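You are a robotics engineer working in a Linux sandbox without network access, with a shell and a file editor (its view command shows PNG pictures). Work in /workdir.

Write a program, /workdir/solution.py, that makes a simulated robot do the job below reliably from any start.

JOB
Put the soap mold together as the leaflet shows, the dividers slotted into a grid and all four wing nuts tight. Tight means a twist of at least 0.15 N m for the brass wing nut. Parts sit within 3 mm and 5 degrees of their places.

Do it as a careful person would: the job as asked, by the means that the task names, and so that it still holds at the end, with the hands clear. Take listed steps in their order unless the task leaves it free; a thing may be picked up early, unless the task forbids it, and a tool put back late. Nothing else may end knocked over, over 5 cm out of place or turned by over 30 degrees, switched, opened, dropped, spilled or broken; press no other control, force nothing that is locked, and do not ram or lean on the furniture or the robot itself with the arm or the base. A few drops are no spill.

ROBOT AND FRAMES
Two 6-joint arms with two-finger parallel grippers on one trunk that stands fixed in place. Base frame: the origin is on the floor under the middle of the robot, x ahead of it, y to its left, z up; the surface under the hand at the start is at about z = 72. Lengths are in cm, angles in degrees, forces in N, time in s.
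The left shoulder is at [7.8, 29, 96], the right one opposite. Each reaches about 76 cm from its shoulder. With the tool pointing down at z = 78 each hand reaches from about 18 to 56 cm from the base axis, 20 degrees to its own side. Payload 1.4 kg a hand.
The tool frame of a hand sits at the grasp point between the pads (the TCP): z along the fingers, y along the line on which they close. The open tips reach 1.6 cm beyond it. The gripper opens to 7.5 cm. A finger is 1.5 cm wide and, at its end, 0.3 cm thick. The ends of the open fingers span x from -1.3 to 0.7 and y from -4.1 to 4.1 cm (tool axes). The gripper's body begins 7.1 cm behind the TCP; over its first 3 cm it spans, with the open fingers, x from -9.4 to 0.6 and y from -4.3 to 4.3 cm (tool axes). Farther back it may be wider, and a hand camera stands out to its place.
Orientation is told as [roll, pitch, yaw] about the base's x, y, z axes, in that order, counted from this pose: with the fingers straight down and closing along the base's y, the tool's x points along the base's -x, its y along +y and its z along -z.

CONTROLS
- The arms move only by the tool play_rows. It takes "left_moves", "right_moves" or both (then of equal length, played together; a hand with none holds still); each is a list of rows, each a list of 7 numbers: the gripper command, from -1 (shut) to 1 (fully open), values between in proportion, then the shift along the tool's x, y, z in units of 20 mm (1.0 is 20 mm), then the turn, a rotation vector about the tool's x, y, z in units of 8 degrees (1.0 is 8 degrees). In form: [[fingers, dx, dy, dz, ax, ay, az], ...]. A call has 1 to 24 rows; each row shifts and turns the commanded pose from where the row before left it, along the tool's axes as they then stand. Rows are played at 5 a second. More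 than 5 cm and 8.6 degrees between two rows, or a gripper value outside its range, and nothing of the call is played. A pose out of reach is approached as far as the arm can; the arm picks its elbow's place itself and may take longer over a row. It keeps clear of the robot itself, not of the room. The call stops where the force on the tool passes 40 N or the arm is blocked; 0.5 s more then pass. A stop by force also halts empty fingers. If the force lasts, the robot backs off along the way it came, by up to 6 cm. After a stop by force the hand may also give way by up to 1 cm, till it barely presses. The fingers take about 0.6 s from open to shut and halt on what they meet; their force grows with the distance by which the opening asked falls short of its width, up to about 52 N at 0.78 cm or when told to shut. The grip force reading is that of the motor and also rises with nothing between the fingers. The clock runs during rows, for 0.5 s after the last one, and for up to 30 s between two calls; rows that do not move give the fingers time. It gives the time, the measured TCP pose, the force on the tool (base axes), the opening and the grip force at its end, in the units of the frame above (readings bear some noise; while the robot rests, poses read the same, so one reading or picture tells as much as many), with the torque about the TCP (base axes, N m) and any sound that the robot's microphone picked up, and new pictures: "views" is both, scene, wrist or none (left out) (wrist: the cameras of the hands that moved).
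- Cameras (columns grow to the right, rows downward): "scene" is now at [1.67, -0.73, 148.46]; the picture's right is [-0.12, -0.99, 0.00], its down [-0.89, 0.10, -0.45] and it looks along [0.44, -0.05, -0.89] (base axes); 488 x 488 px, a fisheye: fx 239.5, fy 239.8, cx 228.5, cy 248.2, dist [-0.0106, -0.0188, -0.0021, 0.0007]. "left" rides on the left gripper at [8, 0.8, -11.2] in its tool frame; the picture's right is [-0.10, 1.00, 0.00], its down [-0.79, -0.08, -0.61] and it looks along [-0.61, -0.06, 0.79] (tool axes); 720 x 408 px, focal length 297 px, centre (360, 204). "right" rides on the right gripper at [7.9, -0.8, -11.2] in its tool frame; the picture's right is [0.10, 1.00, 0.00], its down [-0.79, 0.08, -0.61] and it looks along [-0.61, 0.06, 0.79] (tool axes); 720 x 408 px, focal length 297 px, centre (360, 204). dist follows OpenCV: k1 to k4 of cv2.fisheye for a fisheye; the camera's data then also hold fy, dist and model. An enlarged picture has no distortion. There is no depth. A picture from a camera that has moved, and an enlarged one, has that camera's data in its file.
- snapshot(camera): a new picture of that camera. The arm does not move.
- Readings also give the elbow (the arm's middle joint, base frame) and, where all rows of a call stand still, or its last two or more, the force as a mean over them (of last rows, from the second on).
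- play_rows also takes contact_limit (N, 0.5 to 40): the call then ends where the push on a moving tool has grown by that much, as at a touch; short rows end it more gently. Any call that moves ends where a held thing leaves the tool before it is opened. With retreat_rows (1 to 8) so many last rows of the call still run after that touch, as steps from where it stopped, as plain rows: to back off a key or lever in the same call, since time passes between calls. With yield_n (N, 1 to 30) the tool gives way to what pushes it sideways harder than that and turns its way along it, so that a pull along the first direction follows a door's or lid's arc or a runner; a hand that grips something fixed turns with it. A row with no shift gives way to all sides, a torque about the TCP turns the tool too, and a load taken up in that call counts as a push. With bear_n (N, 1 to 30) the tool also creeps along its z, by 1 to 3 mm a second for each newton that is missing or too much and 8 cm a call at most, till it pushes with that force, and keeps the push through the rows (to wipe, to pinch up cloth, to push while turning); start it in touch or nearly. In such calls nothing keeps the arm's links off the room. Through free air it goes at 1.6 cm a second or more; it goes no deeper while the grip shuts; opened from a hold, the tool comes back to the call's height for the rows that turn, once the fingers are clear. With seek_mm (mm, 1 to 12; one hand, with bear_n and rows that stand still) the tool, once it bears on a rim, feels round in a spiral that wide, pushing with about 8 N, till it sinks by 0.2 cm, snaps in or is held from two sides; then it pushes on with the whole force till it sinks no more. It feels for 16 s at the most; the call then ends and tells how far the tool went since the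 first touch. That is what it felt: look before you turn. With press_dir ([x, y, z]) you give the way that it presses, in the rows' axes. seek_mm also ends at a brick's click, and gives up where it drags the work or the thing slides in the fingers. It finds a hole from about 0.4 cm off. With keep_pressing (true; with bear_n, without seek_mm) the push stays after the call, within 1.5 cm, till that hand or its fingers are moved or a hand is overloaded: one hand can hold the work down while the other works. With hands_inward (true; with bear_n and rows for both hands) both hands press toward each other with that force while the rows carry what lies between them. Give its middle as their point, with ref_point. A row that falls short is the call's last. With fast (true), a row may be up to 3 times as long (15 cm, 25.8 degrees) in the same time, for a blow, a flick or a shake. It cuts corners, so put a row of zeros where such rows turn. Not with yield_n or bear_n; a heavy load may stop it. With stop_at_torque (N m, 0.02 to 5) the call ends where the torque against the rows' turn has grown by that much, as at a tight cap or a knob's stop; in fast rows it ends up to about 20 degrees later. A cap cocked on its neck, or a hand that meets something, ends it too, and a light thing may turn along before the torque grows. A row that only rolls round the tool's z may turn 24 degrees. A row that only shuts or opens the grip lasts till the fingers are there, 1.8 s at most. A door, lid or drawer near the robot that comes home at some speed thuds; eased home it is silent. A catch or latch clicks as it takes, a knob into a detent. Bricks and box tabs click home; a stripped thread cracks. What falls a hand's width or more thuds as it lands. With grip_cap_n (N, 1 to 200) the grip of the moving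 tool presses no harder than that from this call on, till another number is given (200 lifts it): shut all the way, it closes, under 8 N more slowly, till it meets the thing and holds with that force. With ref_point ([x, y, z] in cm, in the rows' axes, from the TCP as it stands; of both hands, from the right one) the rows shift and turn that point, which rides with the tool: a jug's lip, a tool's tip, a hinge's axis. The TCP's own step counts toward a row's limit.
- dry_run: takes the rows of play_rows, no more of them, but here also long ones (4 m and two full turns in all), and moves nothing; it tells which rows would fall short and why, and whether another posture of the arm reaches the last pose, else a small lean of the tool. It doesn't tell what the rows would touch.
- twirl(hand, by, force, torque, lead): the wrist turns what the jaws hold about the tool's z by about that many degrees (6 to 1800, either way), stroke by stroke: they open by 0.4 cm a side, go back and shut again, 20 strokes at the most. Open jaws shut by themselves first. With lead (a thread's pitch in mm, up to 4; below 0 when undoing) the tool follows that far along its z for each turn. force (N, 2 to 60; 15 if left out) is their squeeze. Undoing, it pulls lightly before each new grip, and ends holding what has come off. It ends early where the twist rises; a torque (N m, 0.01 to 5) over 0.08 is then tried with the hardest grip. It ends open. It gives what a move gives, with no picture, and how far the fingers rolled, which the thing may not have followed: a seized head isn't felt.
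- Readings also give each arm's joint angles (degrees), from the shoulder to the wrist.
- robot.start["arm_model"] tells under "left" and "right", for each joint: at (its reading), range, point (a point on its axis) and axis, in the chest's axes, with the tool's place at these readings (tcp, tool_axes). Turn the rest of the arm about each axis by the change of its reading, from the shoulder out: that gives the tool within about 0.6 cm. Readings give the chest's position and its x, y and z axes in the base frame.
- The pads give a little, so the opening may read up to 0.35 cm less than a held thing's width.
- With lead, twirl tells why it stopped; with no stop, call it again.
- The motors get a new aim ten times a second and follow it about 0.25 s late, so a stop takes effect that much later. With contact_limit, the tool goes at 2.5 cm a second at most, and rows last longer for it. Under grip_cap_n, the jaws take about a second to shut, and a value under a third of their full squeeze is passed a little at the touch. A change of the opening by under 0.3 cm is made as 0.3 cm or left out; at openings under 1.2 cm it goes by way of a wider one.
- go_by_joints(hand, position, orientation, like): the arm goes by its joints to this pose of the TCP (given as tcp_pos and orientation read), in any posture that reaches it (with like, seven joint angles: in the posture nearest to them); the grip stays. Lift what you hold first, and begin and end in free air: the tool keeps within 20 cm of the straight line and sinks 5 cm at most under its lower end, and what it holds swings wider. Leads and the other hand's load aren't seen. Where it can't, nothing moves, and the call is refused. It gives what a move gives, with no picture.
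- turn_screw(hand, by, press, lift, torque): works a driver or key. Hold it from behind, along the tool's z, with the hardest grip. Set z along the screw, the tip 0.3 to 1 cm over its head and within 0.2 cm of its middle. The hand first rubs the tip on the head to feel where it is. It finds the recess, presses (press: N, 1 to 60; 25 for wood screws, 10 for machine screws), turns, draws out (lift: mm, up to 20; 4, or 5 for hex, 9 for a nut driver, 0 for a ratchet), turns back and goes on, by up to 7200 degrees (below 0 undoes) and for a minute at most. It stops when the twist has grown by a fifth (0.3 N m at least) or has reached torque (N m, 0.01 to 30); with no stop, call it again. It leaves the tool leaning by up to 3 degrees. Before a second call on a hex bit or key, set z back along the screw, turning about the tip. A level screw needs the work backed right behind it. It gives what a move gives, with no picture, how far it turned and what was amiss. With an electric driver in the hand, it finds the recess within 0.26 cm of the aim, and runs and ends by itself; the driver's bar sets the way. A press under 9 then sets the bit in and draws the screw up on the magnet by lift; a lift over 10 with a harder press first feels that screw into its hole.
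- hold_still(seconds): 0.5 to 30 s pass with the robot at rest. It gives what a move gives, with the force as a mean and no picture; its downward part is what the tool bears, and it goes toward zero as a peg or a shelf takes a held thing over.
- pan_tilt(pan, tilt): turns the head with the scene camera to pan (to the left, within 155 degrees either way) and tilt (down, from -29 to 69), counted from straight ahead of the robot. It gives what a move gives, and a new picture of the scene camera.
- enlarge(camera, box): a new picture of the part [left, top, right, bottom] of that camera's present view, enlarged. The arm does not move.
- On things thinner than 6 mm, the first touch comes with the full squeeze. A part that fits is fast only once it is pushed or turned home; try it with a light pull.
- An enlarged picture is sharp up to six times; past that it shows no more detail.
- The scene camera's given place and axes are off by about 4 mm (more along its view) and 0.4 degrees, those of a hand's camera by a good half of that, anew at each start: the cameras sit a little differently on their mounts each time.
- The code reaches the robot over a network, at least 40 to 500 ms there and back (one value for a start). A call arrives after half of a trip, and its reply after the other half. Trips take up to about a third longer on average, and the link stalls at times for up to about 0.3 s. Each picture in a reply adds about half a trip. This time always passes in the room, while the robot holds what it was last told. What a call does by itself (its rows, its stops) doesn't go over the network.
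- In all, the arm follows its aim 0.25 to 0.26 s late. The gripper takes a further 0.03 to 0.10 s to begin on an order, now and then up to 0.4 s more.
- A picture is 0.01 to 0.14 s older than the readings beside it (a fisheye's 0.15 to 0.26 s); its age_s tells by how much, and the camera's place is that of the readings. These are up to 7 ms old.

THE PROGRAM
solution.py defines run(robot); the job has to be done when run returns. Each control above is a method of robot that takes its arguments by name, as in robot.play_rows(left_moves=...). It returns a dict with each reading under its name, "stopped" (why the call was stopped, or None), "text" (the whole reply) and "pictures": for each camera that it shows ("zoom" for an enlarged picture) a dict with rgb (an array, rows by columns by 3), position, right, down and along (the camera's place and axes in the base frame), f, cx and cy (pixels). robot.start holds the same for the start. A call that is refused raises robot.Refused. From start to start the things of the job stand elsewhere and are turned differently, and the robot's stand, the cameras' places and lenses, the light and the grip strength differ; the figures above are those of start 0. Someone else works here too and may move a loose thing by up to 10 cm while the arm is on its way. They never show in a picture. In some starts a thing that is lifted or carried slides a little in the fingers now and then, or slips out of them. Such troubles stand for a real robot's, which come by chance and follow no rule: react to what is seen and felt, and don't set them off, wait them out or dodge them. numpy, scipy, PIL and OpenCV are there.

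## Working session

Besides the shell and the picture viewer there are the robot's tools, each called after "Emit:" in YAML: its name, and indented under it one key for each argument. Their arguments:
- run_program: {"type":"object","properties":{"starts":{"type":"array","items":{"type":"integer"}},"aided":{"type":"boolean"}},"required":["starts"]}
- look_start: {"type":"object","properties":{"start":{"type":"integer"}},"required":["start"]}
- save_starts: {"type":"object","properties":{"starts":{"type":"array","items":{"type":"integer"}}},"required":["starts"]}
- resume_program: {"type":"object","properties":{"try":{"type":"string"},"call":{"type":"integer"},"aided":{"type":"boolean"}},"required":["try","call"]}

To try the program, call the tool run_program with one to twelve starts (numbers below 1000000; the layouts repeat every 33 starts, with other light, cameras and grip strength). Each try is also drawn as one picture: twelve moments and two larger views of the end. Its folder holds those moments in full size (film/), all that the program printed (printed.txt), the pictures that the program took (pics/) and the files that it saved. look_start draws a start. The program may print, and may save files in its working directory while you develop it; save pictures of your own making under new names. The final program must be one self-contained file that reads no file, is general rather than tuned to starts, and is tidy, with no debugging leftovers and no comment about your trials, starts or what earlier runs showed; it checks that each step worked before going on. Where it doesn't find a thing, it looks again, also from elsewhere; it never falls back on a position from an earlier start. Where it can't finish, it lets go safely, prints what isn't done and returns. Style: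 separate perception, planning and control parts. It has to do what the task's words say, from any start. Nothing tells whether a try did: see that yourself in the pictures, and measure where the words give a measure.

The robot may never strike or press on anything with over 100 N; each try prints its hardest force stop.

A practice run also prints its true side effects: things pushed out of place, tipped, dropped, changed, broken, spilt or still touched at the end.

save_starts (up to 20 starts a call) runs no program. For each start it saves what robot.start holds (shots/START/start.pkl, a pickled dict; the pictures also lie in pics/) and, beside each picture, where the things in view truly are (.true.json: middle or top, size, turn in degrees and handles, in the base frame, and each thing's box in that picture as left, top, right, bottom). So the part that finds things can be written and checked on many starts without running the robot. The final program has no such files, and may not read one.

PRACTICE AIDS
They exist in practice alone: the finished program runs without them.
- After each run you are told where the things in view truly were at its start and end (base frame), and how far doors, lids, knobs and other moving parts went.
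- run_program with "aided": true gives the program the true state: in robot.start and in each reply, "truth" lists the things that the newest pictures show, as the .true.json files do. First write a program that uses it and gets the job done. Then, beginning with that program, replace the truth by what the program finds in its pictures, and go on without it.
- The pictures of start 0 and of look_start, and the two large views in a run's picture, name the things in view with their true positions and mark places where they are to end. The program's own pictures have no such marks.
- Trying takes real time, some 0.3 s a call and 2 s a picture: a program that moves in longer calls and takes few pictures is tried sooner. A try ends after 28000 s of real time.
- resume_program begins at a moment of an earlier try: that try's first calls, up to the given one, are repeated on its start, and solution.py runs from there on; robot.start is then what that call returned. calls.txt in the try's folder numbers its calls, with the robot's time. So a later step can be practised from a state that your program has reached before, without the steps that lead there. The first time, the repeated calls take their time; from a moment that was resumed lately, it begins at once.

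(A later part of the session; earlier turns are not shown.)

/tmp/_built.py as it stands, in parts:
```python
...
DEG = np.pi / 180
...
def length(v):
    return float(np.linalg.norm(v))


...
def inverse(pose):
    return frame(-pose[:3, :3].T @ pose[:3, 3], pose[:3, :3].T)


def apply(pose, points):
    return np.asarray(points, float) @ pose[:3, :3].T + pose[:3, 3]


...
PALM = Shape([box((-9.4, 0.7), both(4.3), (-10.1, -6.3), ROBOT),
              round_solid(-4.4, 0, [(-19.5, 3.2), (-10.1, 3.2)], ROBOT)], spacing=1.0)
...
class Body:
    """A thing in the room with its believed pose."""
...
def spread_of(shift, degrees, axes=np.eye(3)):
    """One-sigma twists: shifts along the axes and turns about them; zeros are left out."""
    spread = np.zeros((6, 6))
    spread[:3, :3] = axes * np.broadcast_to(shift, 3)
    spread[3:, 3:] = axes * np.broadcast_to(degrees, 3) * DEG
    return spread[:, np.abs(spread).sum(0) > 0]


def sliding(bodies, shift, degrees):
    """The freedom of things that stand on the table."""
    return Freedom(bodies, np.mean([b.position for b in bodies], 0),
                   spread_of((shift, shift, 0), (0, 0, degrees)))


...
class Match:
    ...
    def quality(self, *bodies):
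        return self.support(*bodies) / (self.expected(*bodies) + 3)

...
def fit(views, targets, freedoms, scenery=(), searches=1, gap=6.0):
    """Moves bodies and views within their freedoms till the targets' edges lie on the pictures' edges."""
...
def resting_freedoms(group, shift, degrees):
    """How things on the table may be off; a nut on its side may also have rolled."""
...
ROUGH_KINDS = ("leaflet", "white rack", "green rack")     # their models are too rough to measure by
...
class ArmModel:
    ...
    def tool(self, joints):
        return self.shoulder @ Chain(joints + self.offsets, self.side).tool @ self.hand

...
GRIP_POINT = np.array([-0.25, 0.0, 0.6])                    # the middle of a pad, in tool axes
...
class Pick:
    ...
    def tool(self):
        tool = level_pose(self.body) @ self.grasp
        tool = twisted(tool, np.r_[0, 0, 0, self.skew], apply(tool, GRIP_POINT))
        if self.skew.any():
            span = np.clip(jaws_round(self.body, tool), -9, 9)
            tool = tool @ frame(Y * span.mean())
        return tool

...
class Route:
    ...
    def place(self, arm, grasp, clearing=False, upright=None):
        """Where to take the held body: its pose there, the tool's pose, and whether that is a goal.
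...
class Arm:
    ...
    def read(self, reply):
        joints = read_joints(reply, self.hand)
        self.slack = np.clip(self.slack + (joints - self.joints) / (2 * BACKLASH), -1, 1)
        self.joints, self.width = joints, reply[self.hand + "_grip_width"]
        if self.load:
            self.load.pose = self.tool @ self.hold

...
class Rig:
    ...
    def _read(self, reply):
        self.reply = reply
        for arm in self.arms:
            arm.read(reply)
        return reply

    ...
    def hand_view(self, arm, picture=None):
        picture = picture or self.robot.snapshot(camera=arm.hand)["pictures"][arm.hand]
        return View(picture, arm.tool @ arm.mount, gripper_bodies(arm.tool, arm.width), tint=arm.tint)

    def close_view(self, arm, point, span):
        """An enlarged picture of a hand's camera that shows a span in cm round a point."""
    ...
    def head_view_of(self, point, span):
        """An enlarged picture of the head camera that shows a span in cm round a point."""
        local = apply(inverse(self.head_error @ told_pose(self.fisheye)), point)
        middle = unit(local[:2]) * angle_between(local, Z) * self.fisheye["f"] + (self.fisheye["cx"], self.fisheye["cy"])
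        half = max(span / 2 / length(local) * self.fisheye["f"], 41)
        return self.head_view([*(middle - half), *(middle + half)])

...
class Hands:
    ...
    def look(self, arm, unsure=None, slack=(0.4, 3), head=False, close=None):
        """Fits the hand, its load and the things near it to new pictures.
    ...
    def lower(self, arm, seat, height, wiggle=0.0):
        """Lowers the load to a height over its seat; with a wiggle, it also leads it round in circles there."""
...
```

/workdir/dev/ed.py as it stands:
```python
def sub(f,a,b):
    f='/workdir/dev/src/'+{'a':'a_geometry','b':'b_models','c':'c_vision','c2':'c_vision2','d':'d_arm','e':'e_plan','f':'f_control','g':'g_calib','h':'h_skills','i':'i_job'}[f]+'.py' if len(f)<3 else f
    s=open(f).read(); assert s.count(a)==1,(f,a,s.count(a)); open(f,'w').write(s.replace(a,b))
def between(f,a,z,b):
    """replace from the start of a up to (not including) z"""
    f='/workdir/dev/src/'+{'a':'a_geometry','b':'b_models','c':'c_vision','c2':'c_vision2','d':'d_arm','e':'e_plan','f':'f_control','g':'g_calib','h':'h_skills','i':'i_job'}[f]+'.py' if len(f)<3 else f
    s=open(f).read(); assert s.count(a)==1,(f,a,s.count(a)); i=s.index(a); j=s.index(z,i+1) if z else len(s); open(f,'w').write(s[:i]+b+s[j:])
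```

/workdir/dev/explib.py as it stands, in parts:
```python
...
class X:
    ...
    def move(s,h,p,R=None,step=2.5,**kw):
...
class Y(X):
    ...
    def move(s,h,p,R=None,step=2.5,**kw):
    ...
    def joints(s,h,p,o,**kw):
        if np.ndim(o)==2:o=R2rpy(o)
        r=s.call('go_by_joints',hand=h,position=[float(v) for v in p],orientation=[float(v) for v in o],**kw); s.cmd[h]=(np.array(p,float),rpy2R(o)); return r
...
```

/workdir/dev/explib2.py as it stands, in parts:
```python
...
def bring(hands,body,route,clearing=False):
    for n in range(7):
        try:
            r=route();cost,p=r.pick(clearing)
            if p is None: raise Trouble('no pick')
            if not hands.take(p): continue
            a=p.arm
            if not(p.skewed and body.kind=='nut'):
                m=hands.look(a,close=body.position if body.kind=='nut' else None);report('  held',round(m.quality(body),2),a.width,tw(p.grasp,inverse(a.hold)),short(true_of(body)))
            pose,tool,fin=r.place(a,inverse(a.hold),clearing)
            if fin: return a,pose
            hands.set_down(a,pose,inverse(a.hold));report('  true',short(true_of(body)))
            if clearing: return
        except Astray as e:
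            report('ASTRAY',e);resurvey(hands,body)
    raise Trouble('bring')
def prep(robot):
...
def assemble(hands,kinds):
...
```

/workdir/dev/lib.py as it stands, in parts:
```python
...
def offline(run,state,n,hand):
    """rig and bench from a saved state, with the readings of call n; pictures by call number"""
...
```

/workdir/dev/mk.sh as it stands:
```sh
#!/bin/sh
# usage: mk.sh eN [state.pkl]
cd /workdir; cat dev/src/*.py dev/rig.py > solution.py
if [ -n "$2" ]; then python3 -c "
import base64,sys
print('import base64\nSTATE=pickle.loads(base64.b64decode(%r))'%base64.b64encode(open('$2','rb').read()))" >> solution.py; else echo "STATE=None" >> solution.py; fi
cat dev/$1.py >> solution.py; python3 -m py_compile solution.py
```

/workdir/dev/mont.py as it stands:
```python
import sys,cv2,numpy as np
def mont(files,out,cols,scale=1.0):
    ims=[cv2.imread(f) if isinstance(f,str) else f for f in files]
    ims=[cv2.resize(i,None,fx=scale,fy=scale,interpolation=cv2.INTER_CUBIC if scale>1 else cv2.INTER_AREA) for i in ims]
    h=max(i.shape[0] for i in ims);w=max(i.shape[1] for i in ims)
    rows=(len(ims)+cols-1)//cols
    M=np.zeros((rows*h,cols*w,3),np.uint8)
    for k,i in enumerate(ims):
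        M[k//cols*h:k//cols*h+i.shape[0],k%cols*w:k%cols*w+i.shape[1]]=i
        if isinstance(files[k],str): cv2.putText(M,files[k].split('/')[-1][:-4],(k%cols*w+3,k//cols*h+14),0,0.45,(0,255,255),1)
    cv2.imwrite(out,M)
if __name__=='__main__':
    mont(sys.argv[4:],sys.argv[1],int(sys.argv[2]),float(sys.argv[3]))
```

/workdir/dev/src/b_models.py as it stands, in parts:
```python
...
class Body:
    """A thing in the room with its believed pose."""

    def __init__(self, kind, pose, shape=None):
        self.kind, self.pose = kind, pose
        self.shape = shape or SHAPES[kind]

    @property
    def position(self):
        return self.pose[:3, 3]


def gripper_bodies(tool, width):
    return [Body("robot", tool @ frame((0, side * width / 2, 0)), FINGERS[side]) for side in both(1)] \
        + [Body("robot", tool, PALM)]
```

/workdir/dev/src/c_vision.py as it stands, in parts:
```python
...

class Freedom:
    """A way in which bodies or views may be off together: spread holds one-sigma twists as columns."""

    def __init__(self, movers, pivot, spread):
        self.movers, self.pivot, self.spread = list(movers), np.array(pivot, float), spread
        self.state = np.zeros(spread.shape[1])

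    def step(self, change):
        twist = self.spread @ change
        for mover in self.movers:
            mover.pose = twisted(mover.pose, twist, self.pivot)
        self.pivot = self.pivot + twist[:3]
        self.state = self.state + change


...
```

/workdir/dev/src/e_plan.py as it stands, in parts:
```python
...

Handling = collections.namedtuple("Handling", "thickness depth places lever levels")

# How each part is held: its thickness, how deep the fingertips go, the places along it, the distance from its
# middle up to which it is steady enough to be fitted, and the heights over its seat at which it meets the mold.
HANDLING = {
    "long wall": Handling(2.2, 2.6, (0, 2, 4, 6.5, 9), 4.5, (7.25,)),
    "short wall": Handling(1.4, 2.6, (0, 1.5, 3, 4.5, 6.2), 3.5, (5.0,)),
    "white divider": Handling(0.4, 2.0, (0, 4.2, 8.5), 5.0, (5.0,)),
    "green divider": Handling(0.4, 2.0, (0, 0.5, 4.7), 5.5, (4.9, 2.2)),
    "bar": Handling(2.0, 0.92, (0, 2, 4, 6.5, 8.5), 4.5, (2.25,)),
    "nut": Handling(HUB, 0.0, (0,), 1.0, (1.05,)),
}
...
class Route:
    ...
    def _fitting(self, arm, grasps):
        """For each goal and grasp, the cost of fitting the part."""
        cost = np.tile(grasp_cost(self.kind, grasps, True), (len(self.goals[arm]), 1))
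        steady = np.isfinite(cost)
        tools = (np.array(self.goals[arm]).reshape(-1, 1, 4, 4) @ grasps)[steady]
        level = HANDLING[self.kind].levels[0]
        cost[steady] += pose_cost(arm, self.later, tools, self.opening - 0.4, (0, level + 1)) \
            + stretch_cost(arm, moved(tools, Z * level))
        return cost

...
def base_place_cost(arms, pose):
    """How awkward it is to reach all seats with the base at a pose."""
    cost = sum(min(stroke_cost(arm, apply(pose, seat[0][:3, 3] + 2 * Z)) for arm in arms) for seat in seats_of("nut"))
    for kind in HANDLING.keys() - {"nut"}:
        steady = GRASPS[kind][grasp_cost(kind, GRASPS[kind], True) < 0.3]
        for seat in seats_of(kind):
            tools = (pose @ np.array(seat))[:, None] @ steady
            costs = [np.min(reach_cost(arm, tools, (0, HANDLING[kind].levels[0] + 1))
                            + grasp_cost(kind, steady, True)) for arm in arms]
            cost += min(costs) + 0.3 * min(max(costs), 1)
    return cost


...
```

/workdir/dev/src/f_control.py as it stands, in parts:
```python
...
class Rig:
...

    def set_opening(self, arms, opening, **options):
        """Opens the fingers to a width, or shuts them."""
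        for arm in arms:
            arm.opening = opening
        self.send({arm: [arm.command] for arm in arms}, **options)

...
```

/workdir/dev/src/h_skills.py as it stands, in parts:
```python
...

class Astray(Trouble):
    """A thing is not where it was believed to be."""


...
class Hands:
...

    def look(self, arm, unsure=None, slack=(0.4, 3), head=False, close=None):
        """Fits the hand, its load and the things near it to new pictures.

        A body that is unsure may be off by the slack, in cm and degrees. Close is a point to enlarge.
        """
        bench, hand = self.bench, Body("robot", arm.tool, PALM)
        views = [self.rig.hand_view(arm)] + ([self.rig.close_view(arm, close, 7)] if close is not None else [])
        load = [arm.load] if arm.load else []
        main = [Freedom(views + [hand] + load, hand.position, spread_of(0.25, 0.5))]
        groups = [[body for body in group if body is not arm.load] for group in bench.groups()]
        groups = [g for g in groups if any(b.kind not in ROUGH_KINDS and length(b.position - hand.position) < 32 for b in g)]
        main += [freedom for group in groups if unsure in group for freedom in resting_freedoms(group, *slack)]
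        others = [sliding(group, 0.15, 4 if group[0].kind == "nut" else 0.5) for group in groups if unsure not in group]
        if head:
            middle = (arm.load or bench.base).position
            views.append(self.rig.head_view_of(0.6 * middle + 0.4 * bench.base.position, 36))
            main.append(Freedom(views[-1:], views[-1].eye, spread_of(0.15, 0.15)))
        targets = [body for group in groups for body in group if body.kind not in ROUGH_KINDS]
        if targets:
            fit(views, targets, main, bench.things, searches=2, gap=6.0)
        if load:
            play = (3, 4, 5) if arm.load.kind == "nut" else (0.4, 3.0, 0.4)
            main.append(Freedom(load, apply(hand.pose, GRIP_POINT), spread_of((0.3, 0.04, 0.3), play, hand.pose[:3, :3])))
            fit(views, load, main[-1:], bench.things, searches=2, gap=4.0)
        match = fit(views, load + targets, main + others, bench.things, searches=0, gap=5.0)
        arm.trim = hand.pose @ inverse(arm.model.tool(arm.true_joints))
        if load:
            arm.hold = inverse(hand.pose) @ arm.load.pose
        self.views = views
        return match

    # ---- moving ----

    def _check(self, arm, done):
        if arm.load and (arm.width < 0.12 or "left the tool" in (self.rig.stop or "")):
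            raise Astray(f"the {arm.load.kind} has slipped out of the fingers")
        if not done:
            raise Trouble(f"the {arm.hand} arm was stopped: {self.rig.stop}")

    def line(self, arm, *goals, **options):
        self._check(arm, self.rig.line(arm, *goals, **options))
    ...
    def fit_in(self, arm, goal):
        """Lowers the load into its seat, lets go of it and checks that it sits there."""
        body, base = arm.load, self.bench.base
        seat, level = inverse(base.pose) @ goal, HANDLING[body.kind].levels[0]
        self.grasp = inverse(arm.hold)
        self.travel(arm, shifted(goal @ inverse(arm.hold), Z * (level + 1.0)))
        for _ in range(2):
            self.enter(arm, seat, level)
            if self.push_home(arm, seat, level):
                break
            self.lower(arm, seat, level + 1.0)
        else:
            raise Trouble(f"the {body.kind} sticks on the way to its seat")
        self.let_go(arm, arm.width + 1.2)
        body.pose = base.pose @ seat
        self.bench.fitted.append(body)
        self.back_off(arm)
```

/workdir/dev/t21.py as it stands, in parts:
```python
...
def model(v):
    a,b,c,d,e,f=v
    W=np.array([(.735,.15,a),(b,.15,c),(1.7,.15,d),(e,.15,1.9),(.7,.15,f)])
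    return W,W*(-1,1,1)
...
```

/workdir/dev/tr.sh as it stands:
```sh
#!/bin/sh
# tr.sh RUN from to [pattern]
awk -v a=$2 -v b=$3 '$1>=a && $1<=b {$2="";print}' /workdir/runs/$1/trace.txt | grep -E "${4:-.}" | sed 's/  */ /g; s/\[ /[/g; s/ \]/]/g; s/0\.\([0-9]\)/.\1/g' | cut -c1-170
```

View /workdir/start0/pics/000_scene.png

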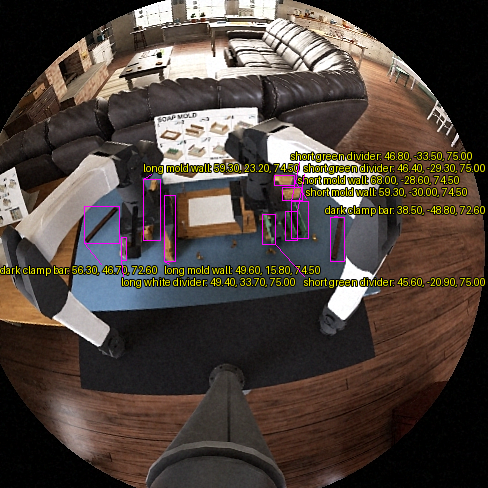

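```bash
cd /workdir; cat dev/lib.py; ls runs | tail -20; ls runs/027_start11 | head -30; sh dev/tr.sh 027_start11 117 210 | head -70
```

```text
import glob,pickle,json,sys,time,os
_src=''.join(open(f).read() for f in sorted(glob.glob('/workdir/dev/src/*.py')))
open('/tmp/_built.py','w').write(_src)
exec(compile(_src,'/tmp/_built.py','exec'))
np.set_printoptions(precision=2,suppress=True,linewidth=200)
KIND={'long mold wall':'long wall','short mold wall':'short wall','dark clamp bar':'bar','long white divider':'white divider','short green divider':'green divider'}
def nut_lying(c,yaw):
    ax=np.array([np.cos(yaw),np.sin(yaw),0]); return frame(np.array([c[0],c[1],72.75])-0.95*ax,np.column_stack([np.cross(Z,ax),Z,ax]))
def truth_bodies(T):
    out=[]
    for t in T:
        c=t['centre'];y=t['yaw']*DEG
        if t['name'] in KIND: out.append(Body(KIND[t['name']],flat(*c,y)))
        elif 'nut' in t['name']: out.append(Body('nut',nut_lying(c,y-np.pi/2)))
        elif 'base' in t['name']: out.append(Body('base',flat(c[0],c[1],72,y+np.pi/2)))
        elif 'narrow' in t['name']: out.append(Body('white rack',flat(c[0],c[1],72,y+np.pi/2)))
        elif 'wide' in t['name']: out.append(Body('green rack',flat(c[0],c[1],72,y+np.pi/2)))
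    return out
def overlay(view,targets,scenery=(),k=2,gap=4.0,score=True):
    im=cv2.resize(view.rgb.astype(np.uint8)[...,::-1],None,fx=k,fy=k,interpolation=cv2.INTER_CUBIC)
    e=Edges(view,targets,scenery,gap)
    if len(e.owner):
        s=e.scores(1).max(1)
        for p,q in zip(e.pixels,s):
            c=tuple(int(v) for v in np.rint(((p+.5)*k-.5)*16))
            cv2.circle(im,c,14 if k>1 else 8,(0,int(255*min(1,q*2)),int(255*min(1,2-2*q))) if score else (255,0,255),-1,cv2.LINE_AA,4)
    return im
sys.path.insert(0,'/workdir/dev')
from mont import mont
def start0():
    L=pickle.load(open('/workdir/runs/008_start0/log.pkl','rb'))
    B=[b for b in truth_bodies(L[0][2]['truth'])]
    return B+[Body('base',flat(55,-2,72)),Body('white rack',flat(49.5,31.6,72,2*DEG)),Body('green rack',flat(46.2,-27.2,72,5*DEG))]

def read_tool(r,h): return frame(r[h+'_tcp_pos'],tool_rotation(r[h+'_orientation']))
def wrist_view(r,h,key=None):
    return View(r['pictures'][key or h],blockers=gripper_bodies(read_tool(r,h),r[h+'_grip_width']))
def tw(a,b): return twist_between(a,b)*[1,1,1,57.3,57.3,57.3]
def draw_layout(things,title='',k=3.0,extra=()):
    W,H=int(150*k),int(92*k)
    im=np.full((H,W,3),235,np.uint8)
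    f=lambda p:np.rint(np.column_stack([(72-p[:,1])*k,(97-p[:,0])*k])*16).astype(np.int32)
    for s in (1,-1):
        for r in (49,61): cv2.circle(im,tuple(int(v) for v in f(np.array([[6,30*s]]))[0]),int(r*k*16),(190,190,190),1,cv2.LINE_AA,4)
    col={'base':(60,110,160),'long wall':(60,170,230),'short wall':(30,140,255),'bar':(40,40,80),'nut':(0,0,255),'white divider':(255,255,255),'green divider':(0,160,0),'leaflet':(200,180,180),'white rack':(150,150,150),'green rack':(150,150,150)}
    for b in things:
        cv2.fillConvexPoly(im,f(footprint(b)),col[b.kind],cv2.LINE_AA,4)
        if b.kind.endswith('wall'):
            p=f(apply(b.pose,[(0,0,0),(0,-2.5,0)]));cv2.line(im,tuple(map(int,p[0])),tuple(map(int,p[1])),(0,0,0),1,cv2.LINE_AA,4)
        if b.kind=='nut':
            p=f(apply(b.pose,[(0,0,0),(0,0,4)]));cv2.line(im,tuple(map(int,p[0])),tuple(map(int,p[1])),(0,0,0),1,cv2.LINE_AA,4)
    for b in extra: cv2.polylines(im,[f(footprint(b))],True,(200,0,200),1,cv2.LINE_AA,4)
    cv2.putText(im,title,(4,14),0,.5,(0,0,0),1,cv2.LINE_AA);cv2.rectangle(im,(0,0),(W-1,H-1),(0,0,0))
    return im
def layouts():
    return {k:[Body(a,p) for a,p in v] for k,v in pickle.load(open('/workdir/dev/layouts.pkl','rb')).items()}

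from PIL import Image
def pic_groups(run):
    g={}
    for f in sorted(glob.glob(run+'/pics/*.png'),key=lambda f:int(os.path.basename(f).split('_')[0])):
        n,c=os.path.basename(f)[:-4].split('_');g.setdefault(int(n),{})[c]=f
    return list(g.values())
def load_pic(f):
    d=json.load(open(f[:-4]+'.json'));d['rgb']=np.array(Image.open(f).convert('RGB'));return d
class Replay:
    def __init__(s,run):
        run='/workdir/runs/'+run;s.L=pickle.load(open(run+'/log.pkl','rb'));s.G=pic_groups(run);s.i=0;s.g=0;s.start=s.L[0][2]
    def __getattr__(s,name):
        def call(**kw):
            s.i+=1;n,k,r,_=s.L[s.i];assert n==name,(s.i,n,name);r=dict(r)
            if n in('snapshot','enlarge','pan_tilt') or k.get('views'):
                s.g+=1;r['pictures']={c:load_pic(f) for c,f in s.G[s.g].items()}
            return r
        return call
def replay_calib(run):
    robot=Replay(run);rig=Rig(robot)
    rig.follow({a:spaced(a.side,[a.joints,posture(PARKED,a.side)],3.5) for a in rig.arms})
    rig.aim_head();V=rig.overview();things=survey(V)
    sights=calibrate(rig,things,V)
    return robot,rig,things,V,sights

def offline(run,state,n,hand):
    """rig and bench from a saved state, with the readings of call n; pictures by call number"""
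    run='/workdir/runs/'+run
    src=open('/workdir/dev/rig.py').read();i=src.index('def load_state');j=src.index('def run(')
    exec(src[i:j],globals())
    L=pickle.load(open(run+'/log.pkl','rb'));G=pic_groups(run);g=0;P={}
    for k,(name,kw,r,_) in enumerate(L):
        if k and (name in('snapshot','enlarge','pan_tilt') or kw.get('views')): g+=1;P[k]=G[g]
    class R:
        start=L[0][2];k=n
        def snapshot(s,**kw):
            s.k+=1;return {'pictures':{c:load_pic(f) for c,f in P[s.k].items()}}
        enlarge=snapshot
    rig,bench=load_state(R(),pickle.load(open(glob.glob(run+'/state_%04d*'%state)[0],'rb')))
    for k in range(state+1,n+1):
        if 'left_joint angles' in L[k][2]: rig._read(L[k][2])
    for a in rig.arms: a.trim=np.eye(4)
    return rig,bench,rig.arms[hand=='right'],L
def truth_at(L,n,name):
    for k in range(n,0,-1):
        T=[t for t in L[k][2].get('truth',[]) if name in t['name']]
        if T: return T
022_start11
022_start3
023_start0
023_start11
023_start3
023_start7
024_start0
024_start11
024_start3
024_start7
025_start0
025_start11
025_start3
026_start11
027_start0
027_start11
027_start7
027_start9
028_start7
029_start7
calls.txt
film
film.png
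log.pkl
look_0017_0.jpg
look_0017_1.jpg
look_0023_0.jpg
look_0023_1.jpg
look_0032_0.jpg
look_0032_1.jpg
look_0041_0.jpg
look_0041_1.jpg
look_0050_0.jpg
look_0050_1.jpg
look_0059_0.jpg
look_0059_1.jpg
look_0064_0.jpg
look_0064_1.jpg
look_0070_0.jpg
look_0070_1.jpg
look_0079_0.jpg
look_0079_1.jpg
look_0083_0.jpg
look_0083_1.jpg
look_0089_0.jpg
look_0089_1.jpg
look_0098_0.jpg
look_0098_1.jpg
look_0103_0.jpg
look_0106_0.jpg
117 base .68 [.85 .36 0. 0. 0. 1.13] [.62 .37 0. 0. 0. 1.12]
120 take left long wall .64 [-.06 -.05 0. 0. 0. -.05] skew [0. 0. 0.]
121 down [.07 .21 -.04] [.04 .22 .16 .3]
122 shut 2.17 [.08 .09 .15]
124 held .81 2.17 [.09 .03 -.24 -.09 -.34 .31] ([52.4, 22.8, 75.1], 175.0, 2)
127 align .83 .71 [.01 .11 .09 -.05 .11 .23] [-.07 -.03 -.18] err [-.01 -.05 .06] t0
129 settled [-.01 -0. .08 0. -0. .07]
132 pass 6.0 0 felt 6.28 .85 [0. .08 6.07 -.04 .07 6.17] [-.08 -.03 -.19] [2.3, -3.2, -.9] err [-.02 .02 .03] t0
135 pass -1.2 0 felt -.04 .77 [.07 .08 -.11 -.06 .07 .1] [-.05 -.02 -.61] [-.4, .8, 5.6] err [-.02 .02 -0.] t0
137 FITTED long wall ([3.2, .3, 76.9], 91.0, 0)
139 take left long wall .81 [-.05 .04 0. 0. 0. .03] skew [0. 0. 0.]
140 down [.31 -.04 .03] [-.08 .03 .73 -.01]
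141 shut 2.17 [.3 -.04 .13]
143 held .81 2.17 [-.28 -.02 -.26 .05 .99 .07] ([54.8, 28.9, 75.1], -4.0, 2)
146 align .82 .69 [.2 .4 .97 .11 .41 .58] [.01 -.08 .11] err [.03 .04 -.02] t1
152 settled [-.13 .11 -.29 -.08 .11 -.39]
154 align .81 .7 [-.18 .07 -.4 -.12 .07 -.55] [.02 -.09 .14] err [-.03 .03 .03] t1
160 settled [.05 -.03 -.06 .01 -.03 0.]
162 align .82 .69 [.1 -.09 .05 -.05 -.09 .11] [.02 -.09 .12] err [.03 -.02 -.02] t0
165 pass 6.0 0 felt 6.23 .82 [.05 -.07 6.04 .05 -.07 6.13] [.02 -.1 .12] [5.6, -4.5, -1.6] err [.05 .01 -.01] t0
168 pass -1.2 0 felt .05 .8 [.04 -.06 .05 .08 -.06 0.] [.11 -.09 .55] [-3.6, 3.7, 2.5] err [.04 0. .03] t0
170 FITTED long wall ([46.9, .5, 76.9], -89.0, 0)
174 take right short wall .67 [.02 -.11 0. 0. 0. .02] skew [0. 0. 0.]
175 down [.04 -.25 -.06] [.06 -.04 -.25 -.45]
176 shut 1.33 [.05 -.24 -.07]
178 held .6 1.33 [.02 -.02 .04 .06 .03 -.29] ([33.4, -28.0, 76.5], -111.0, 0)
181 align .72 .73 [.08 .04 .65 .08 .12 .74] [0. -.13 -.36] err [.07 .05 -.05] t1
187 settled [.03 -.07 -.14 .03 -.03 -.09]
189 align .71 .73 [-.02 .05 -.18 -.02 .04 -.12] [.01 -.14 -.54] err [.07 .01 -.1] t1
192 pass 3.8 0 felt 4.80 .69 [.33 -.04 4.79 .33 .02 4.63] [0. -.13 -.38] [.8, .9, 4.6] err [.07 .07 -.09] t1
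195 pass 3.8 .2 felt 4.03 .71 [.11 0. 3.92 .11 -.05 3.91] [.01 -.17 -.43] [2.6, .7, -.2] err [.07 .07 -.08] t1
198 pass -1.2 0 felt -.05 .6 [0. -0. .15 0. .01 .08] [.12 -.07 -.28] [.9, -.3, 6.0] err [-.07 .09 .01] t1
200 FITTED short wall ([38.8, -11.0, 76.9], -179.0, 0)
202 take right short wall .5 [-.18 .01 0. 0. 0. -.07] skew [0. 0. 0.]
203 down [-.2 -.03 -.32] [.37 .11 -.1 -.01]
204 shut 1.33 [-.24 -.11 -.27]
206 held .53 1.33 [.23 -.01 .28 -.5 -.03 -.17] ([65.2, -32.4, 75.3], -13.0, 1)
209 touch .6 -.06 [-3.1, -1.6, 8.4]
209 set [.03 .09 -.06 .36 .09 -.38]
```

```bash
cd /workdir/dev; cat > p.py <<'EOF'
from ed import *
sub('e','"thickness depth places lever levels")','"thickness depth places lever level")')
sub('e','and the heights over its seat at which','and the height over its seat at which')
sub('e','4.5, (7.25,))','4.5, 7.25)');sub('e','3.5, (5.0,))','3.5, 5.0)');sub('e','5.0, (5.0,))','5.0, 5.0)')
sub('e','5.5, (4.9, 2.2))','5.5, 4.4)');sub('e','4.5, (2.25,))','4.5, 2.25)');sub('e','1.0, (1.05,))','1.0, 1.05)')
sub('e','HANDLING[self.kind].levels[0]','HANDLING[self.kind].level');sub('e','HANDLING[kind].levels[0]','HANDLING[kind].level')
sub('h','HANDLING[body.kind].levels[0]','HANDLING[body.kind].level')
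sub('h','Z * (level + 1.0)))\n        for','Z * (level + 1.3)))\n        for')
sub('h','self.lower(arm, seat, level + 1.0)','self.lower(arm, seat, level + 1.3)')
sub('f','''    @property
    def lag(self):''','''    @property
    def stretched(self):
        """An arm that is nearly straight goes on swaying for a while after a move."""
        return self.joints[2] < -42 * DEG

    @property
    def lag(self):''')
sub('f','''    def set_opening(''','''    def pause(self, seconds):
        self._read(self.robot.hold_still(seconds=seconds))

    def set_opening(''')
between('h','    def look(','    # ---- moving','''    def look(self, arm, unsure=None, slack=(0.4, 3), head=False, close=None):
        """Fits the hand, its load and the things near it to new pictures.

        A body that is unsure may be off by the slack, in cm and degrees. Close is a point to enlarge.
        """
        if arm.stretched:
            self.rig.pause(1.0)
        self.views = [self.rig.hand_view(arm)] + ([self.rig.close_view(arm, close, 7)] if close is not None else [])
        if head:
            self.views.append(self.rig.head_view_of(
                0.6 * (arm.load or self.bench.base).position + 0.4 * self.bench.base.position, 36))
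        hand = Body("robot", arm.tool, PALM)
        movers = [hand] + self.views + self.bench.things
        before, outcomes = [mover.pose for mover in movers], []
        for doubt in (1, 3):
            set_poses(movers, before)
            match = self._match(arm, hand, head, unsure, slack, doubt)
            outcomes.append((match.quality() / doubt ** 0.3, match, [mover.pose for mover in movers]))
            if match.quality() > 0.4:
                break
        _, match, poses = max(outcomes, key=lambda outcome: outcome[0])
        set_poses(movers, poses if match.quality() > 0.15 else before)
        arm.trim = hand.pose @ inverse(arm.model.tool(arm.true_joints))
        if arm.load:
            arm.hold = inverse(hand.pose) @ arm.load.pose
        return match

    def _match(self, arm, hand, head, unsure, slack, doubt):
        """Fits first the hand to the things round it, then its load, then all together."""
        views, things, load = self.views, self.bench.things, [arm.load] if arm.load else []
        groups = [[body for body in group if body is not arm.load] for group in self.bench.groups()]
        groups = [group for group in groups
                  if any(b.kind not in ROUGH_KINDS and length(b.position - hand.position) < 32 for b in group)]
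        targets = [body for group in groups for body in group if body.kind not in ROUGH_KINDS]
        main = [Freedom(views[:len(views) - head] + [hand] + load, hand.position, doubt * spread_of(0.25, 0.5))]
        main += [freedom for group in groups if unsure in group for freedom in resting_freedoms(group, *slack)]
        main += [Freedom([view], view.eye, spread_of(0.15, 0.15)) for view in views[len(views) - head:]]
        others = [sliding(group, 0.15, 4 if group[0].kind == "nut" else 0.5) for group in groups if unsure not in group]
        if targets:
            fit(views, targets, main, things, searches=2 + (doubt > 1), gap=6.0)
        if load:
            shift, degrees = PLAY[arm.load.kind]
            main.append(Freedom(load, apply(hand.pose, GRIP_POINT),
                                spread_of((shift, 0.04, shift), degrees, hand.pose[:3, :3]) * doubt ** 0.7))
            fit(views, load, main[-1:], things, searches=2, gap=4.0)
        return fit(views, load + targets, main + others, things, searches=0, gap=5.0)

''')
sub('h','''class Astray(''','''# How far a part may be off in the fingers, in cm and in degrees about the tool's axes.
PLAY = collections.defaultdict(lambda: (0.3, (0.4, 3.0, 0.4)),
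                               {"nut": (0.3, (3, 4, 5)), "green divider": (0.15, (0.4, 1.2, 0.4))})


class Astray(''')
sub('c','''class Freedom:''','''def set_poses(movers, poses):
    for mover, pose in zip(movers, poses):
        mover.pose = pose


class Freedom:''')
sub('/workdir/dev/explib2.py','''            if not(p.skewed and body.kind=='nut'):
''','''            direct=not clearing and not p.skewed and r.place(a,inverse(a.hold))[2]
            if not(p.skewed and body.kind=='nut') and not direct:
''')
EOF
python3 p.py; (cat explib2.py; cat <<'EOF'
def go(robot):
    MAX_CALLS[0]=800;MAX_WALL[0]=1700
    hands=prep(robot)
    assemble(hands,['long wall','short wall','white divider','green divider','bar'])
EOF
) > e16.py; cd ..; sh dev/mk.sh e16; python3 - <<'EOF'
import sys;sys.path.insert(0,'/workdir/dev')
exec(open('/workdir/dev/lib.py').read())
exec(open('/workdir/dev/rig.py').read().split('def load_state')[0].split('TRACE')[0])
rig,bench,arm,L=offline('027_start11',248,251,'left')
print([ (k,L[k][0]) for k in range(249,256)])
EOF
```

```text
[(249, 'play_rows'), (250, 'play_rows'), (251, 'play_rows'), (252, 'snapshot'), (253, 'play_rows'), (254, 'play_rows'), (255, 'play_rows')]
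```

Emit:
run_program:
  starts: [0,11,7,9,3,10]
  aided: true

```text
start 0: the program ran to its end; ended at 757 s after 477 calls; force stops 1, the hardest at 40 N; side effects: none; picture: runs/030_start0/film.png
truly, at the start (base frame, cm): long mold wall middle [49.6, 15.8, 74.5], turned 1.0 degrees; short mold wall middle [59.3, -30.0, 74.5], turned -83.0 degrees; dark clamp bar middle [38.5, -48.8, 72.6], turned -29.0 degrees; long mold wall middle [59.3, 23.2, 74.5], turned -4.0 degrees; short mold wall middle [68.0, -28.6, 74.5], turned -96.0 degrees; dark clamp bar middle [56.3, 46.7, 72.6], turned 139.0 degrees; long white divider middle [49.4, 33.7, 75.0], turned 2.0 degrees; long white divider middle [49.5, 29.5, 75.0], turned 2.0 degrees; short green divider middle [45.6, -20.9, 75.0], turned 5.0 degrees; short green divider middle [46.0, -25.1, 75.0], turned 5.0 degrees; short green divider middle [46.4, -29.3, 75.0], turned 5.0 degrees; short green divider middle [46.8, -33.5, 75.0], turned 5.0 degrees; brass wing nut middle [40.3, -7.5, 72.7], turned 163.0 degrees; brass wing nut middle [35.6, -20.3, 72.7], turned -95.0 degrees; brass wing nut middle [36.9, 5.0, 72.7], turned 28.0 degrees; brass wing nut middle [39.4, -38.6, 72.7], turned 1.0 degrees
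truly, at the end (base frame, cm): long mold wall middle [29.8, -2.1, 76.9], turned 87.0 degrees; short mold wall middle [37.6, -13.8, 76.9], turned 177.0 degrees; dark clamp bar middle [37.6, -13.8, 80.0], turned -3.0 degrees; long mold wall middle [46.5, -2.9, 76.9], turned -93.0 degrees; short mold wall middle [38.6, 8.8, 76.9], turned -3.0 degrees; dark clamp bar middle [38.6, 8.8, 80.0], turned 177.0 degrees; long white divider middle [40.6, -2.7, 76.6], turned -93.0 degrees; long white divider middle [35.7, -2.5, 76.6], turned -93.0 degrees; short green divider middle [38.4, 3.8, 76.6], turned -3.0 degrees; short green divider middle [37.8, -9.0, 76.6], turned -3.0 degrees; short green divider middle [38.2, -0.4, 76.6], turned -2.0 degrees; short green divider middle [38.1, -4.7, 76.6], turned -3.0 degrees; brass wing nut middle [39.4, -38.6, 72.7], turned 1.0 degrees; soap mold base middle [38.1, -2.5, 76.8], turned -93.0 degrees; narrow divider holder middle [49.5, 31.5, 73.0], turned -88.0 degrees; wide divider holder middle [46.2, -27.2, 73.0], turned -85.0 degrees
wall 880 s, cpu 67 s, 478 calls

start 11: the program ran to its end; ended at 571 s after 425 calls; force stops 0; side effects: soap cross2 is still touched; picture: runs/030_start11/film.png
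truly, at the start (base frame, cm): long mold wall middle [52.9, 22.5, 74.5], turned 174.0 degrees; short mold wall middle [65.6, -32.4, 74.5], turned -130.0 degrees; dark clamp bar middle [47.8, -43.3, 72.6], turned -11.0 degrees; long mold wall middle [55.5, 28.9, 74.5], turned -4.0 degrees; short mold wall middle [33.2, -28.0, 74.5], turned -111.0 degrees; dark clamp bar middle [39.0, 49.6, 72.6], turned 35.0 degrees; long white divider middle [52.0, 39.1, 75.0], turned 0.0 degrees; long white divider middle [52.0, 34.9, 75.0], turned 0.0 degrees; short green divider middle [46.5, -19.4, 75.0], turned 2.0 degrees; short green divider middle [46.7, -23.6, 75.0], turned 2.0 degrees; short green divider middle [46.8, -27.8, 75.0], turned 2.0 degrees; short green divider middle [46.9, -32.0, 75.0], turned 2.0 degrees; brass wing nut middle [32.7, -9.4, 72.7], turned 80.0 degrees; brass wing nut middle [29.8, 21.9, 72.7], turned 73.0 degrees; brass wing nut middle [24.6, -10.3, 72.7], turned -3.0 degrees; brass wing nut middle [29.1, 5.6, 72.7], turned -150.0 degrees
truly, at the end (base frame, cm): long mold wall middle [30.0, 0.3, 76.9], turned 92.0 degrees; short mold wall middle [38.0, 11.9, 76.9], turned 2.0 degrees; dark clamp bar middle [47.8, -43.3, 72.6], turned -11.0 degrees; long mold wall middle [46.7, 0.9, 76.9], turned -88.0 degrees; short mold wall middle [38.9, -10.7, 76.9], turned -178.0 degrees; dark clamp bar middle [39.0, 49.6, 72.6], turned 35.0 degrees; long white divider middle [40.9, 0.6, 76.6], turned -88.0 degrees; long white divider middle [35.9, 0.5, 76.6], turned -88.0 degrees; short green divider middle [46.5, -19.4, 75.0], turned 2.0 degrees; short green divider middle [46.7, -23.4, 77.1], turned 2.0 degrees; short green divider middle [38.6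, -5.9, 76.6], turned 2.0 degrees; short green divider middle [38.5, -1.6, 76.6], turned 2.0 degrees; wide divider holder middle [46.7, -25.6, 73.0], turned -88.0 degrees; soap mold base middle [38.3, 0.6, 76.8], turned -88.0 degrees; soap mold leaflet middle [80.4, -1.8, 85.3], turned -91.0 degrees; turner motor middle [43.0, 79.5, 75.8], turned -90.0 degrees
EXC Trouble('no place to take the green divider to') [('run', 2412), ('go', 2480), ('assemble', 2474), ('bring', 2439), ('place', 1497)]
wall 704 s, cpu 50 s, 426 calls

start 7: the program ran to its end; ended at 741 s after 422 calls; force stops 0; side effects: none; picture: runs/030_start7/film.png
truly, at the start (base frame, cm): long mold wall middle [54.3, 12.9, 74.5], turned 6.0 degrees; short mold wall middle [61.0, -35.8, 74.5], turned -109.0 degrees; dark clamp bar middle [47.4, -53.3, 72.6], turned 32.0 degrees; long mold wall middle [55.2, 18.6, 74.5], turned 3.0 degrees; short mold wall middle [70.3, -32.6, 74.5], turned -93.0 degrees; dark clamp bar middle [64.8, 43.5, 72.6], turned -142.0 degrees; long white divider middle [54.5, 29.9, 75.0], turned 2.0 degrees; long white divider middle [54.7, 25.7, 75.0], turned 2.0 degrees; short green divider middle [44.5, -28.3, 75.0], turned 3.0 degrees; short green divider middle [44.7, -32.5, 75.0], turned 3.0 degrees; short green divider middle [44.9, -36.7, 75.0], turned 3.0 degrees; short green divider middle [45.1, -40.9, 75.0], turned 3.0 degrees; brass wing nut middle [32.4, 5.6, 72.7], turned 128.0 degrees; brass wing nut middle [36.9, -1.7, 72.7], turned -93.0 degrees; brass wing nut middle [39.3, 4.5, 72.7], turned 54.0 degrees; brass wing nut middle [44.0, 5.9, 72.7], turned 102.0 degrees
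truly, at the end (base frame, cm): long mold wall middle [31.9, 0.1, 76.9], turned 88.0 degrees; short mold wall middle [39.9, -11.5, 76.9], turned 178.0 degrees; dark clamp bar middle [39.9, -11.5, 80.0], turned -2.0 degrees; long mold wall middle [48.6, -0.5, 76.9], turned -92.0 degrees; short mold wall middle [40.7, 11.1, 76.9], turned -2.0 degrees; dark clamp bar middle [40.7, 11.1, 80.0], turned 178.0 degrees; long white divider middle [42.8, -0.2, 76.6], turned -92.0 degrees; long white divider middle [37.9, 0.0, 76.6], turned -92.0 degrees; short green divider middle [40.6, 6.4, 76.6], turned -2.0 degrees; short green divider middle [40.4, 2.1, 76.6], turned -2.0 degrees; short green divider middle [40.3, -2.2, 76.6], turned -2.0 degrees; short green divider middle [40.1, -6.6, 76.6], turned -2.0 degrees; brass wing nut middle [53.2, 41.2, 73.0], turned 64.0 degrees; brass wing nut middle [24.5, -46.0, 73.0], turned -80.0 degrees; soap mold base middle [40.2, -0.3, 76.8], turned -92.0 degrees; narrow divider holder middle [54.6, 27.9, 73.0], turned -88.0 degrees
wall 837 s, cpu 74 s, 423 calls

start 9: the program ran to its end; ended at 217 s after 110 calls; force stops 0; side effects: none; picture: runs/030_start9/film.png
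truly, at the start (base frame, cm): long mold wall middle [56.5, 22.2, 74.5], turned -5.0 degrees; short mold wall middle [59.1, -27.2, 74.5], turned 73.0 degrees; dark clamp bar middle [46.6, -38.5, 72.6], turned 179.0 degrees; long mold wall middle [60.5, 28.0, 74.5], turned -1.0 degrees; short mold wall middle [67.5, -24.3, 74.5], turned 82.0 degrees; dark clamp bar middle [67.6, 52.2, 72.6], turned -53.0 degrees; long white divider middle [52.3, 39.3, 75.0], turned 0.0 degrees; long white divider middle [52.3, 35.1, 75.0], turned 0.0 degrees; short green divider middle [45.6, -19.7, 75.0], turned 1.0 degrees; short green divider middle [45.7, -23.9, 75.0], turned 1.0 degrees; short green divider middle [45.7, -28.1, 75.0], turned 1.0 degrees; short green divider middle [45.8, -32.3, 75.0], turned 1.0 degrees; brass wing nut middle [38.6, -2.8, 72.7], turned -36.0 degrees; brass wing nut middle [26.1, -7.3, 72.7], turned 179.0 degrees; brass wing nut middle [30.3, 6.5, 72.7], turned 132.0 degrees; brass wing nut middle [39.1, 9.9, 72.7], turned -68.0 degrees
truly, at the end (base frame, cm): long mold wall middle [56.5, 22.2, 74.5], turned -5.0 degrees; short mold wall middle [59.1, -27.2, 74.5], turned 73.0 degrees; dark clamp bar middle [46.6, -38.5, 72.6], turned 179.0 degrees; long mold wall middle [60.5, 28.0, 74.5], turned -1.0 degrees; short mold wall middle [67.5, -24.3, 74.5], turned 82.0 degrees; dark clamp bar middle [67.6, 52.2, 72.6], turned -53.0 degrees; long white divider middle [52.3, 39.3, 75.0], turned 0.0 degrees; long white divider middle [52.3, 35.1, 75.0], turned 0.0 degrees; short green divider middle [45.6, -19.7, 75.0], turned 1.0 degrees; short green divider middle [45.7, -23.9, 75.0], turned 1.0 degrees; short green divider middle [45.7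, -28.1, 75.0], turned 1.0 degrees; short green divider middle [45.8, -32.3, 75.0], turned 1.0 degrees; brass wing nut middle [38.6, -2.8, 72.7], turned -36.0 degrees; brass wing nut middle [29.5, -40.4, 73.0], turned 165.0 degrees; brass wing nut middle [39.5, 10.0, 72.7], turned -79.0 degrees; turner motor middle [43.0, 79.5, 75.8], turned -90.0 degrees
EXC Trouble('bring') [('run', 2412), ('go', 2479), ('prep', 2461), ('bring', 2448)]
wall 262 s, cpu 43 s, 111 calls

start 3: the program ran to its end; ended at 580 s after 331 calls; force stops 0; side effects: soap cross2 is still touched; picture: runs/030_start3/film.png
truly, at the start (base frame, cm): long mold wall middle [57.0, 18.9, 74.5], turned -2.0 degrees; short mold wall middle [36.7, 1.9, 74.5], turned 102.0 degrees; dark clamp bar middle [56.9, -49.1, 72.6], turned -5.0 degrees; long mold wall middle [47.3, 24.4, 74.5], turned 3.0 degrees; short mold wall middle [61.6, -32.1, 74.5], turned 83.0 degrees; dark clamp bar middle [39.0, 43.7, 72.6], turned 129.0 degrees; long white divider middle [59.4, 37.1, 75.0], turned 7.0 degrees; long white divider middle [59.9, 33.0, 75.0], turned 7.0 degrees; short green divider middle [47.3, -22.6, 75.0], turned -9.0 degrees; short green divider middle [46.7, -26.7, 75.0], turned -9.0 degrees; short green divider middle [46.0, -30.9, 75.0], turned -9.0 degrees; short green divider middle [45.3, -35.0, 75.0], turned -9.0 degrees; brass wing nut middle [34.1, -10.3, 72.7], turned -91.0 degrees; brass wing nut middle [29.1, -14.4, 72.7], turned -142.0 degrees; brass wing nut middle [31.2, 3.2, 72.7], turned -98.0 degrees; brass wing nut middle [53.4, -42.5, 72.7], turned -15.0 degrees
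truly, at the end (base frame, cm): long mold wall middle [46.1, 1.7, 76.9], turned -91.0 degrees; short mold wall middle [37.9, 13.3, 76.9], turned -1.0 degrees; dark clamp bar middle [56.9, -49.1, 72.6], turned -5.0 degrees; long mold wall middle [29.3, 2.1, 76.9], turned 89.0 degrees; short mold wall middle [37.4, -9.4, 76.9], turned 179.0 degrees; dark clamp bar middle [39.0, 43.7, 72.6], turned 129.0 degrees; long white divider middle [40.1, 2.0, 76.6], turned -91.0 degrees; long white divider middle [35.2, 2.1, 76.6], turned -91.0 degrees; short green divider middle [47.2, -22.2, 75.0], turned -8.0 degrees; short green divider middle [46.8, -26.3, 76.9], turned -8.0 degrees; short green divider middle [37.6, 4.2, 76.6], turned -1.0 degrees; short green divider middle [37.4, -4.4, 76.6], turned -1.0 degrees; brass wing nut middle [35.4, -43.2, 73.0], turned 162.0 degrees; brass wing nut middle [53.4, -42.5, 72.7], turned -15.0 degrees; wide divider holder middle [46.3, -28.5, 73.0], turned -98.0 degrees; soap mold base middle [37.7, 1.9, 76.8], turned -91.0 degrees
EXC Trouble('no place to take the green divider to') [('run', 2412), ('go', 2480), ('assemble', 2474), ('bring', 2439), ('place', 1497)]
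wall 657 s, cpu 59 s, 332 calls

start 10: the program ran to its end; ended at 612 s after 349 calls; force stops 0; side effects: none; picture: runs/030_start10/film.png
truly, at the start (base frame, cm): long mold wall middle [33.0, -0.2, 74.5], turned -93.0 degrees; short mold wall middle [60.2, -47.9, 74.5], turned 6.0 degrees; dark clamp bar middle [45.9, -54.2, 72.6], turned -12.0 degrees; long mold wall middle [46.9, 18.4, 74.5], turned -5.0 degrees; short mold wall middle [73.9, -37.8, 74.5], turned 136.0 degrees; dark clamp bar middle [42.3, 39.3, 72.6], turned 179.0 degrees; long white divider middle [47.8, 30.9, 75.0], turned 2.0 degrees; long white divider middle [47.9, 26.7, 75.0], turned 2.0 degrees; short green divider middle [47.6, -27.7, 75.0], turned -9.0 degrees; short green divider middle [46.9, -31.9, 75.0], turned -9.0 degrees; short green divider middle [46.2, -36.0, 75.0], turned -9.0 degrees; short green divider middle [45.5, -40.2, 75.0], turned -9.0 degrees; brass wing nut middle [69.3, -13.5, 72.7], turned -15.0 degrees; brass wing nut middle [38.1, -9.7, 72.7], turned 102.0 degrees; brass wing nut middle [42.3, 12.5, 72.7], turned -179.0 degrees; narrow divider holder middle [47.8, 28.8, 73.0], turned -88.0 degrees
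truly, at the end (base frame, cm): long mold wall middle [27.0, -2.5, 76.9], turned 89.0 degrees; short mold wall middle [35.6, 8.6, 76.9], turned -1.0 degrees; dark clamp bar middle [35.1, -13.9, 80.0], turned -1.0 degrees; long mold wall middle [43.7, -2.8, 76.9], turned -91.0 degrees; short mold wall middle [35.2, -14.0, 76.9], turned 179.0 degrees; dark clamp bar middle [35.7, 8.6, 80.0], turned 179.0 degrees; long white divider middle [37.8, -2.7, 76.6], turned -91.0 degrees; long white divider middle [32.9, -2.6, 76.6], turned -91.0 degrees; short green divider middle [35.4, -0.5, 76.6], turned -1.0 degrees; short green divider middle [35.4, 3.8, 76.6], turned -1.0 degrees; short green divider middle [35.4, -4.8, 76.6], turned -1.0 degrees; short green divider middle [35.3, -9.2, 76.6], turned -1.0 degrees; brass wing nut middle [69.3, -13.5, 72.7], turned -15.0 degrees; brass wing nut middle [69.2, -26.2, 72.7], turned -112.0 degrees; soap mold base middle [35.4, -2.6, 76.8], turned -91.0 degrees; narrow divider holder middle [47.8, 28.8, 73.0], turned -88.0 degrees
wall 725 s, cpu 55 s, 350 calls
```

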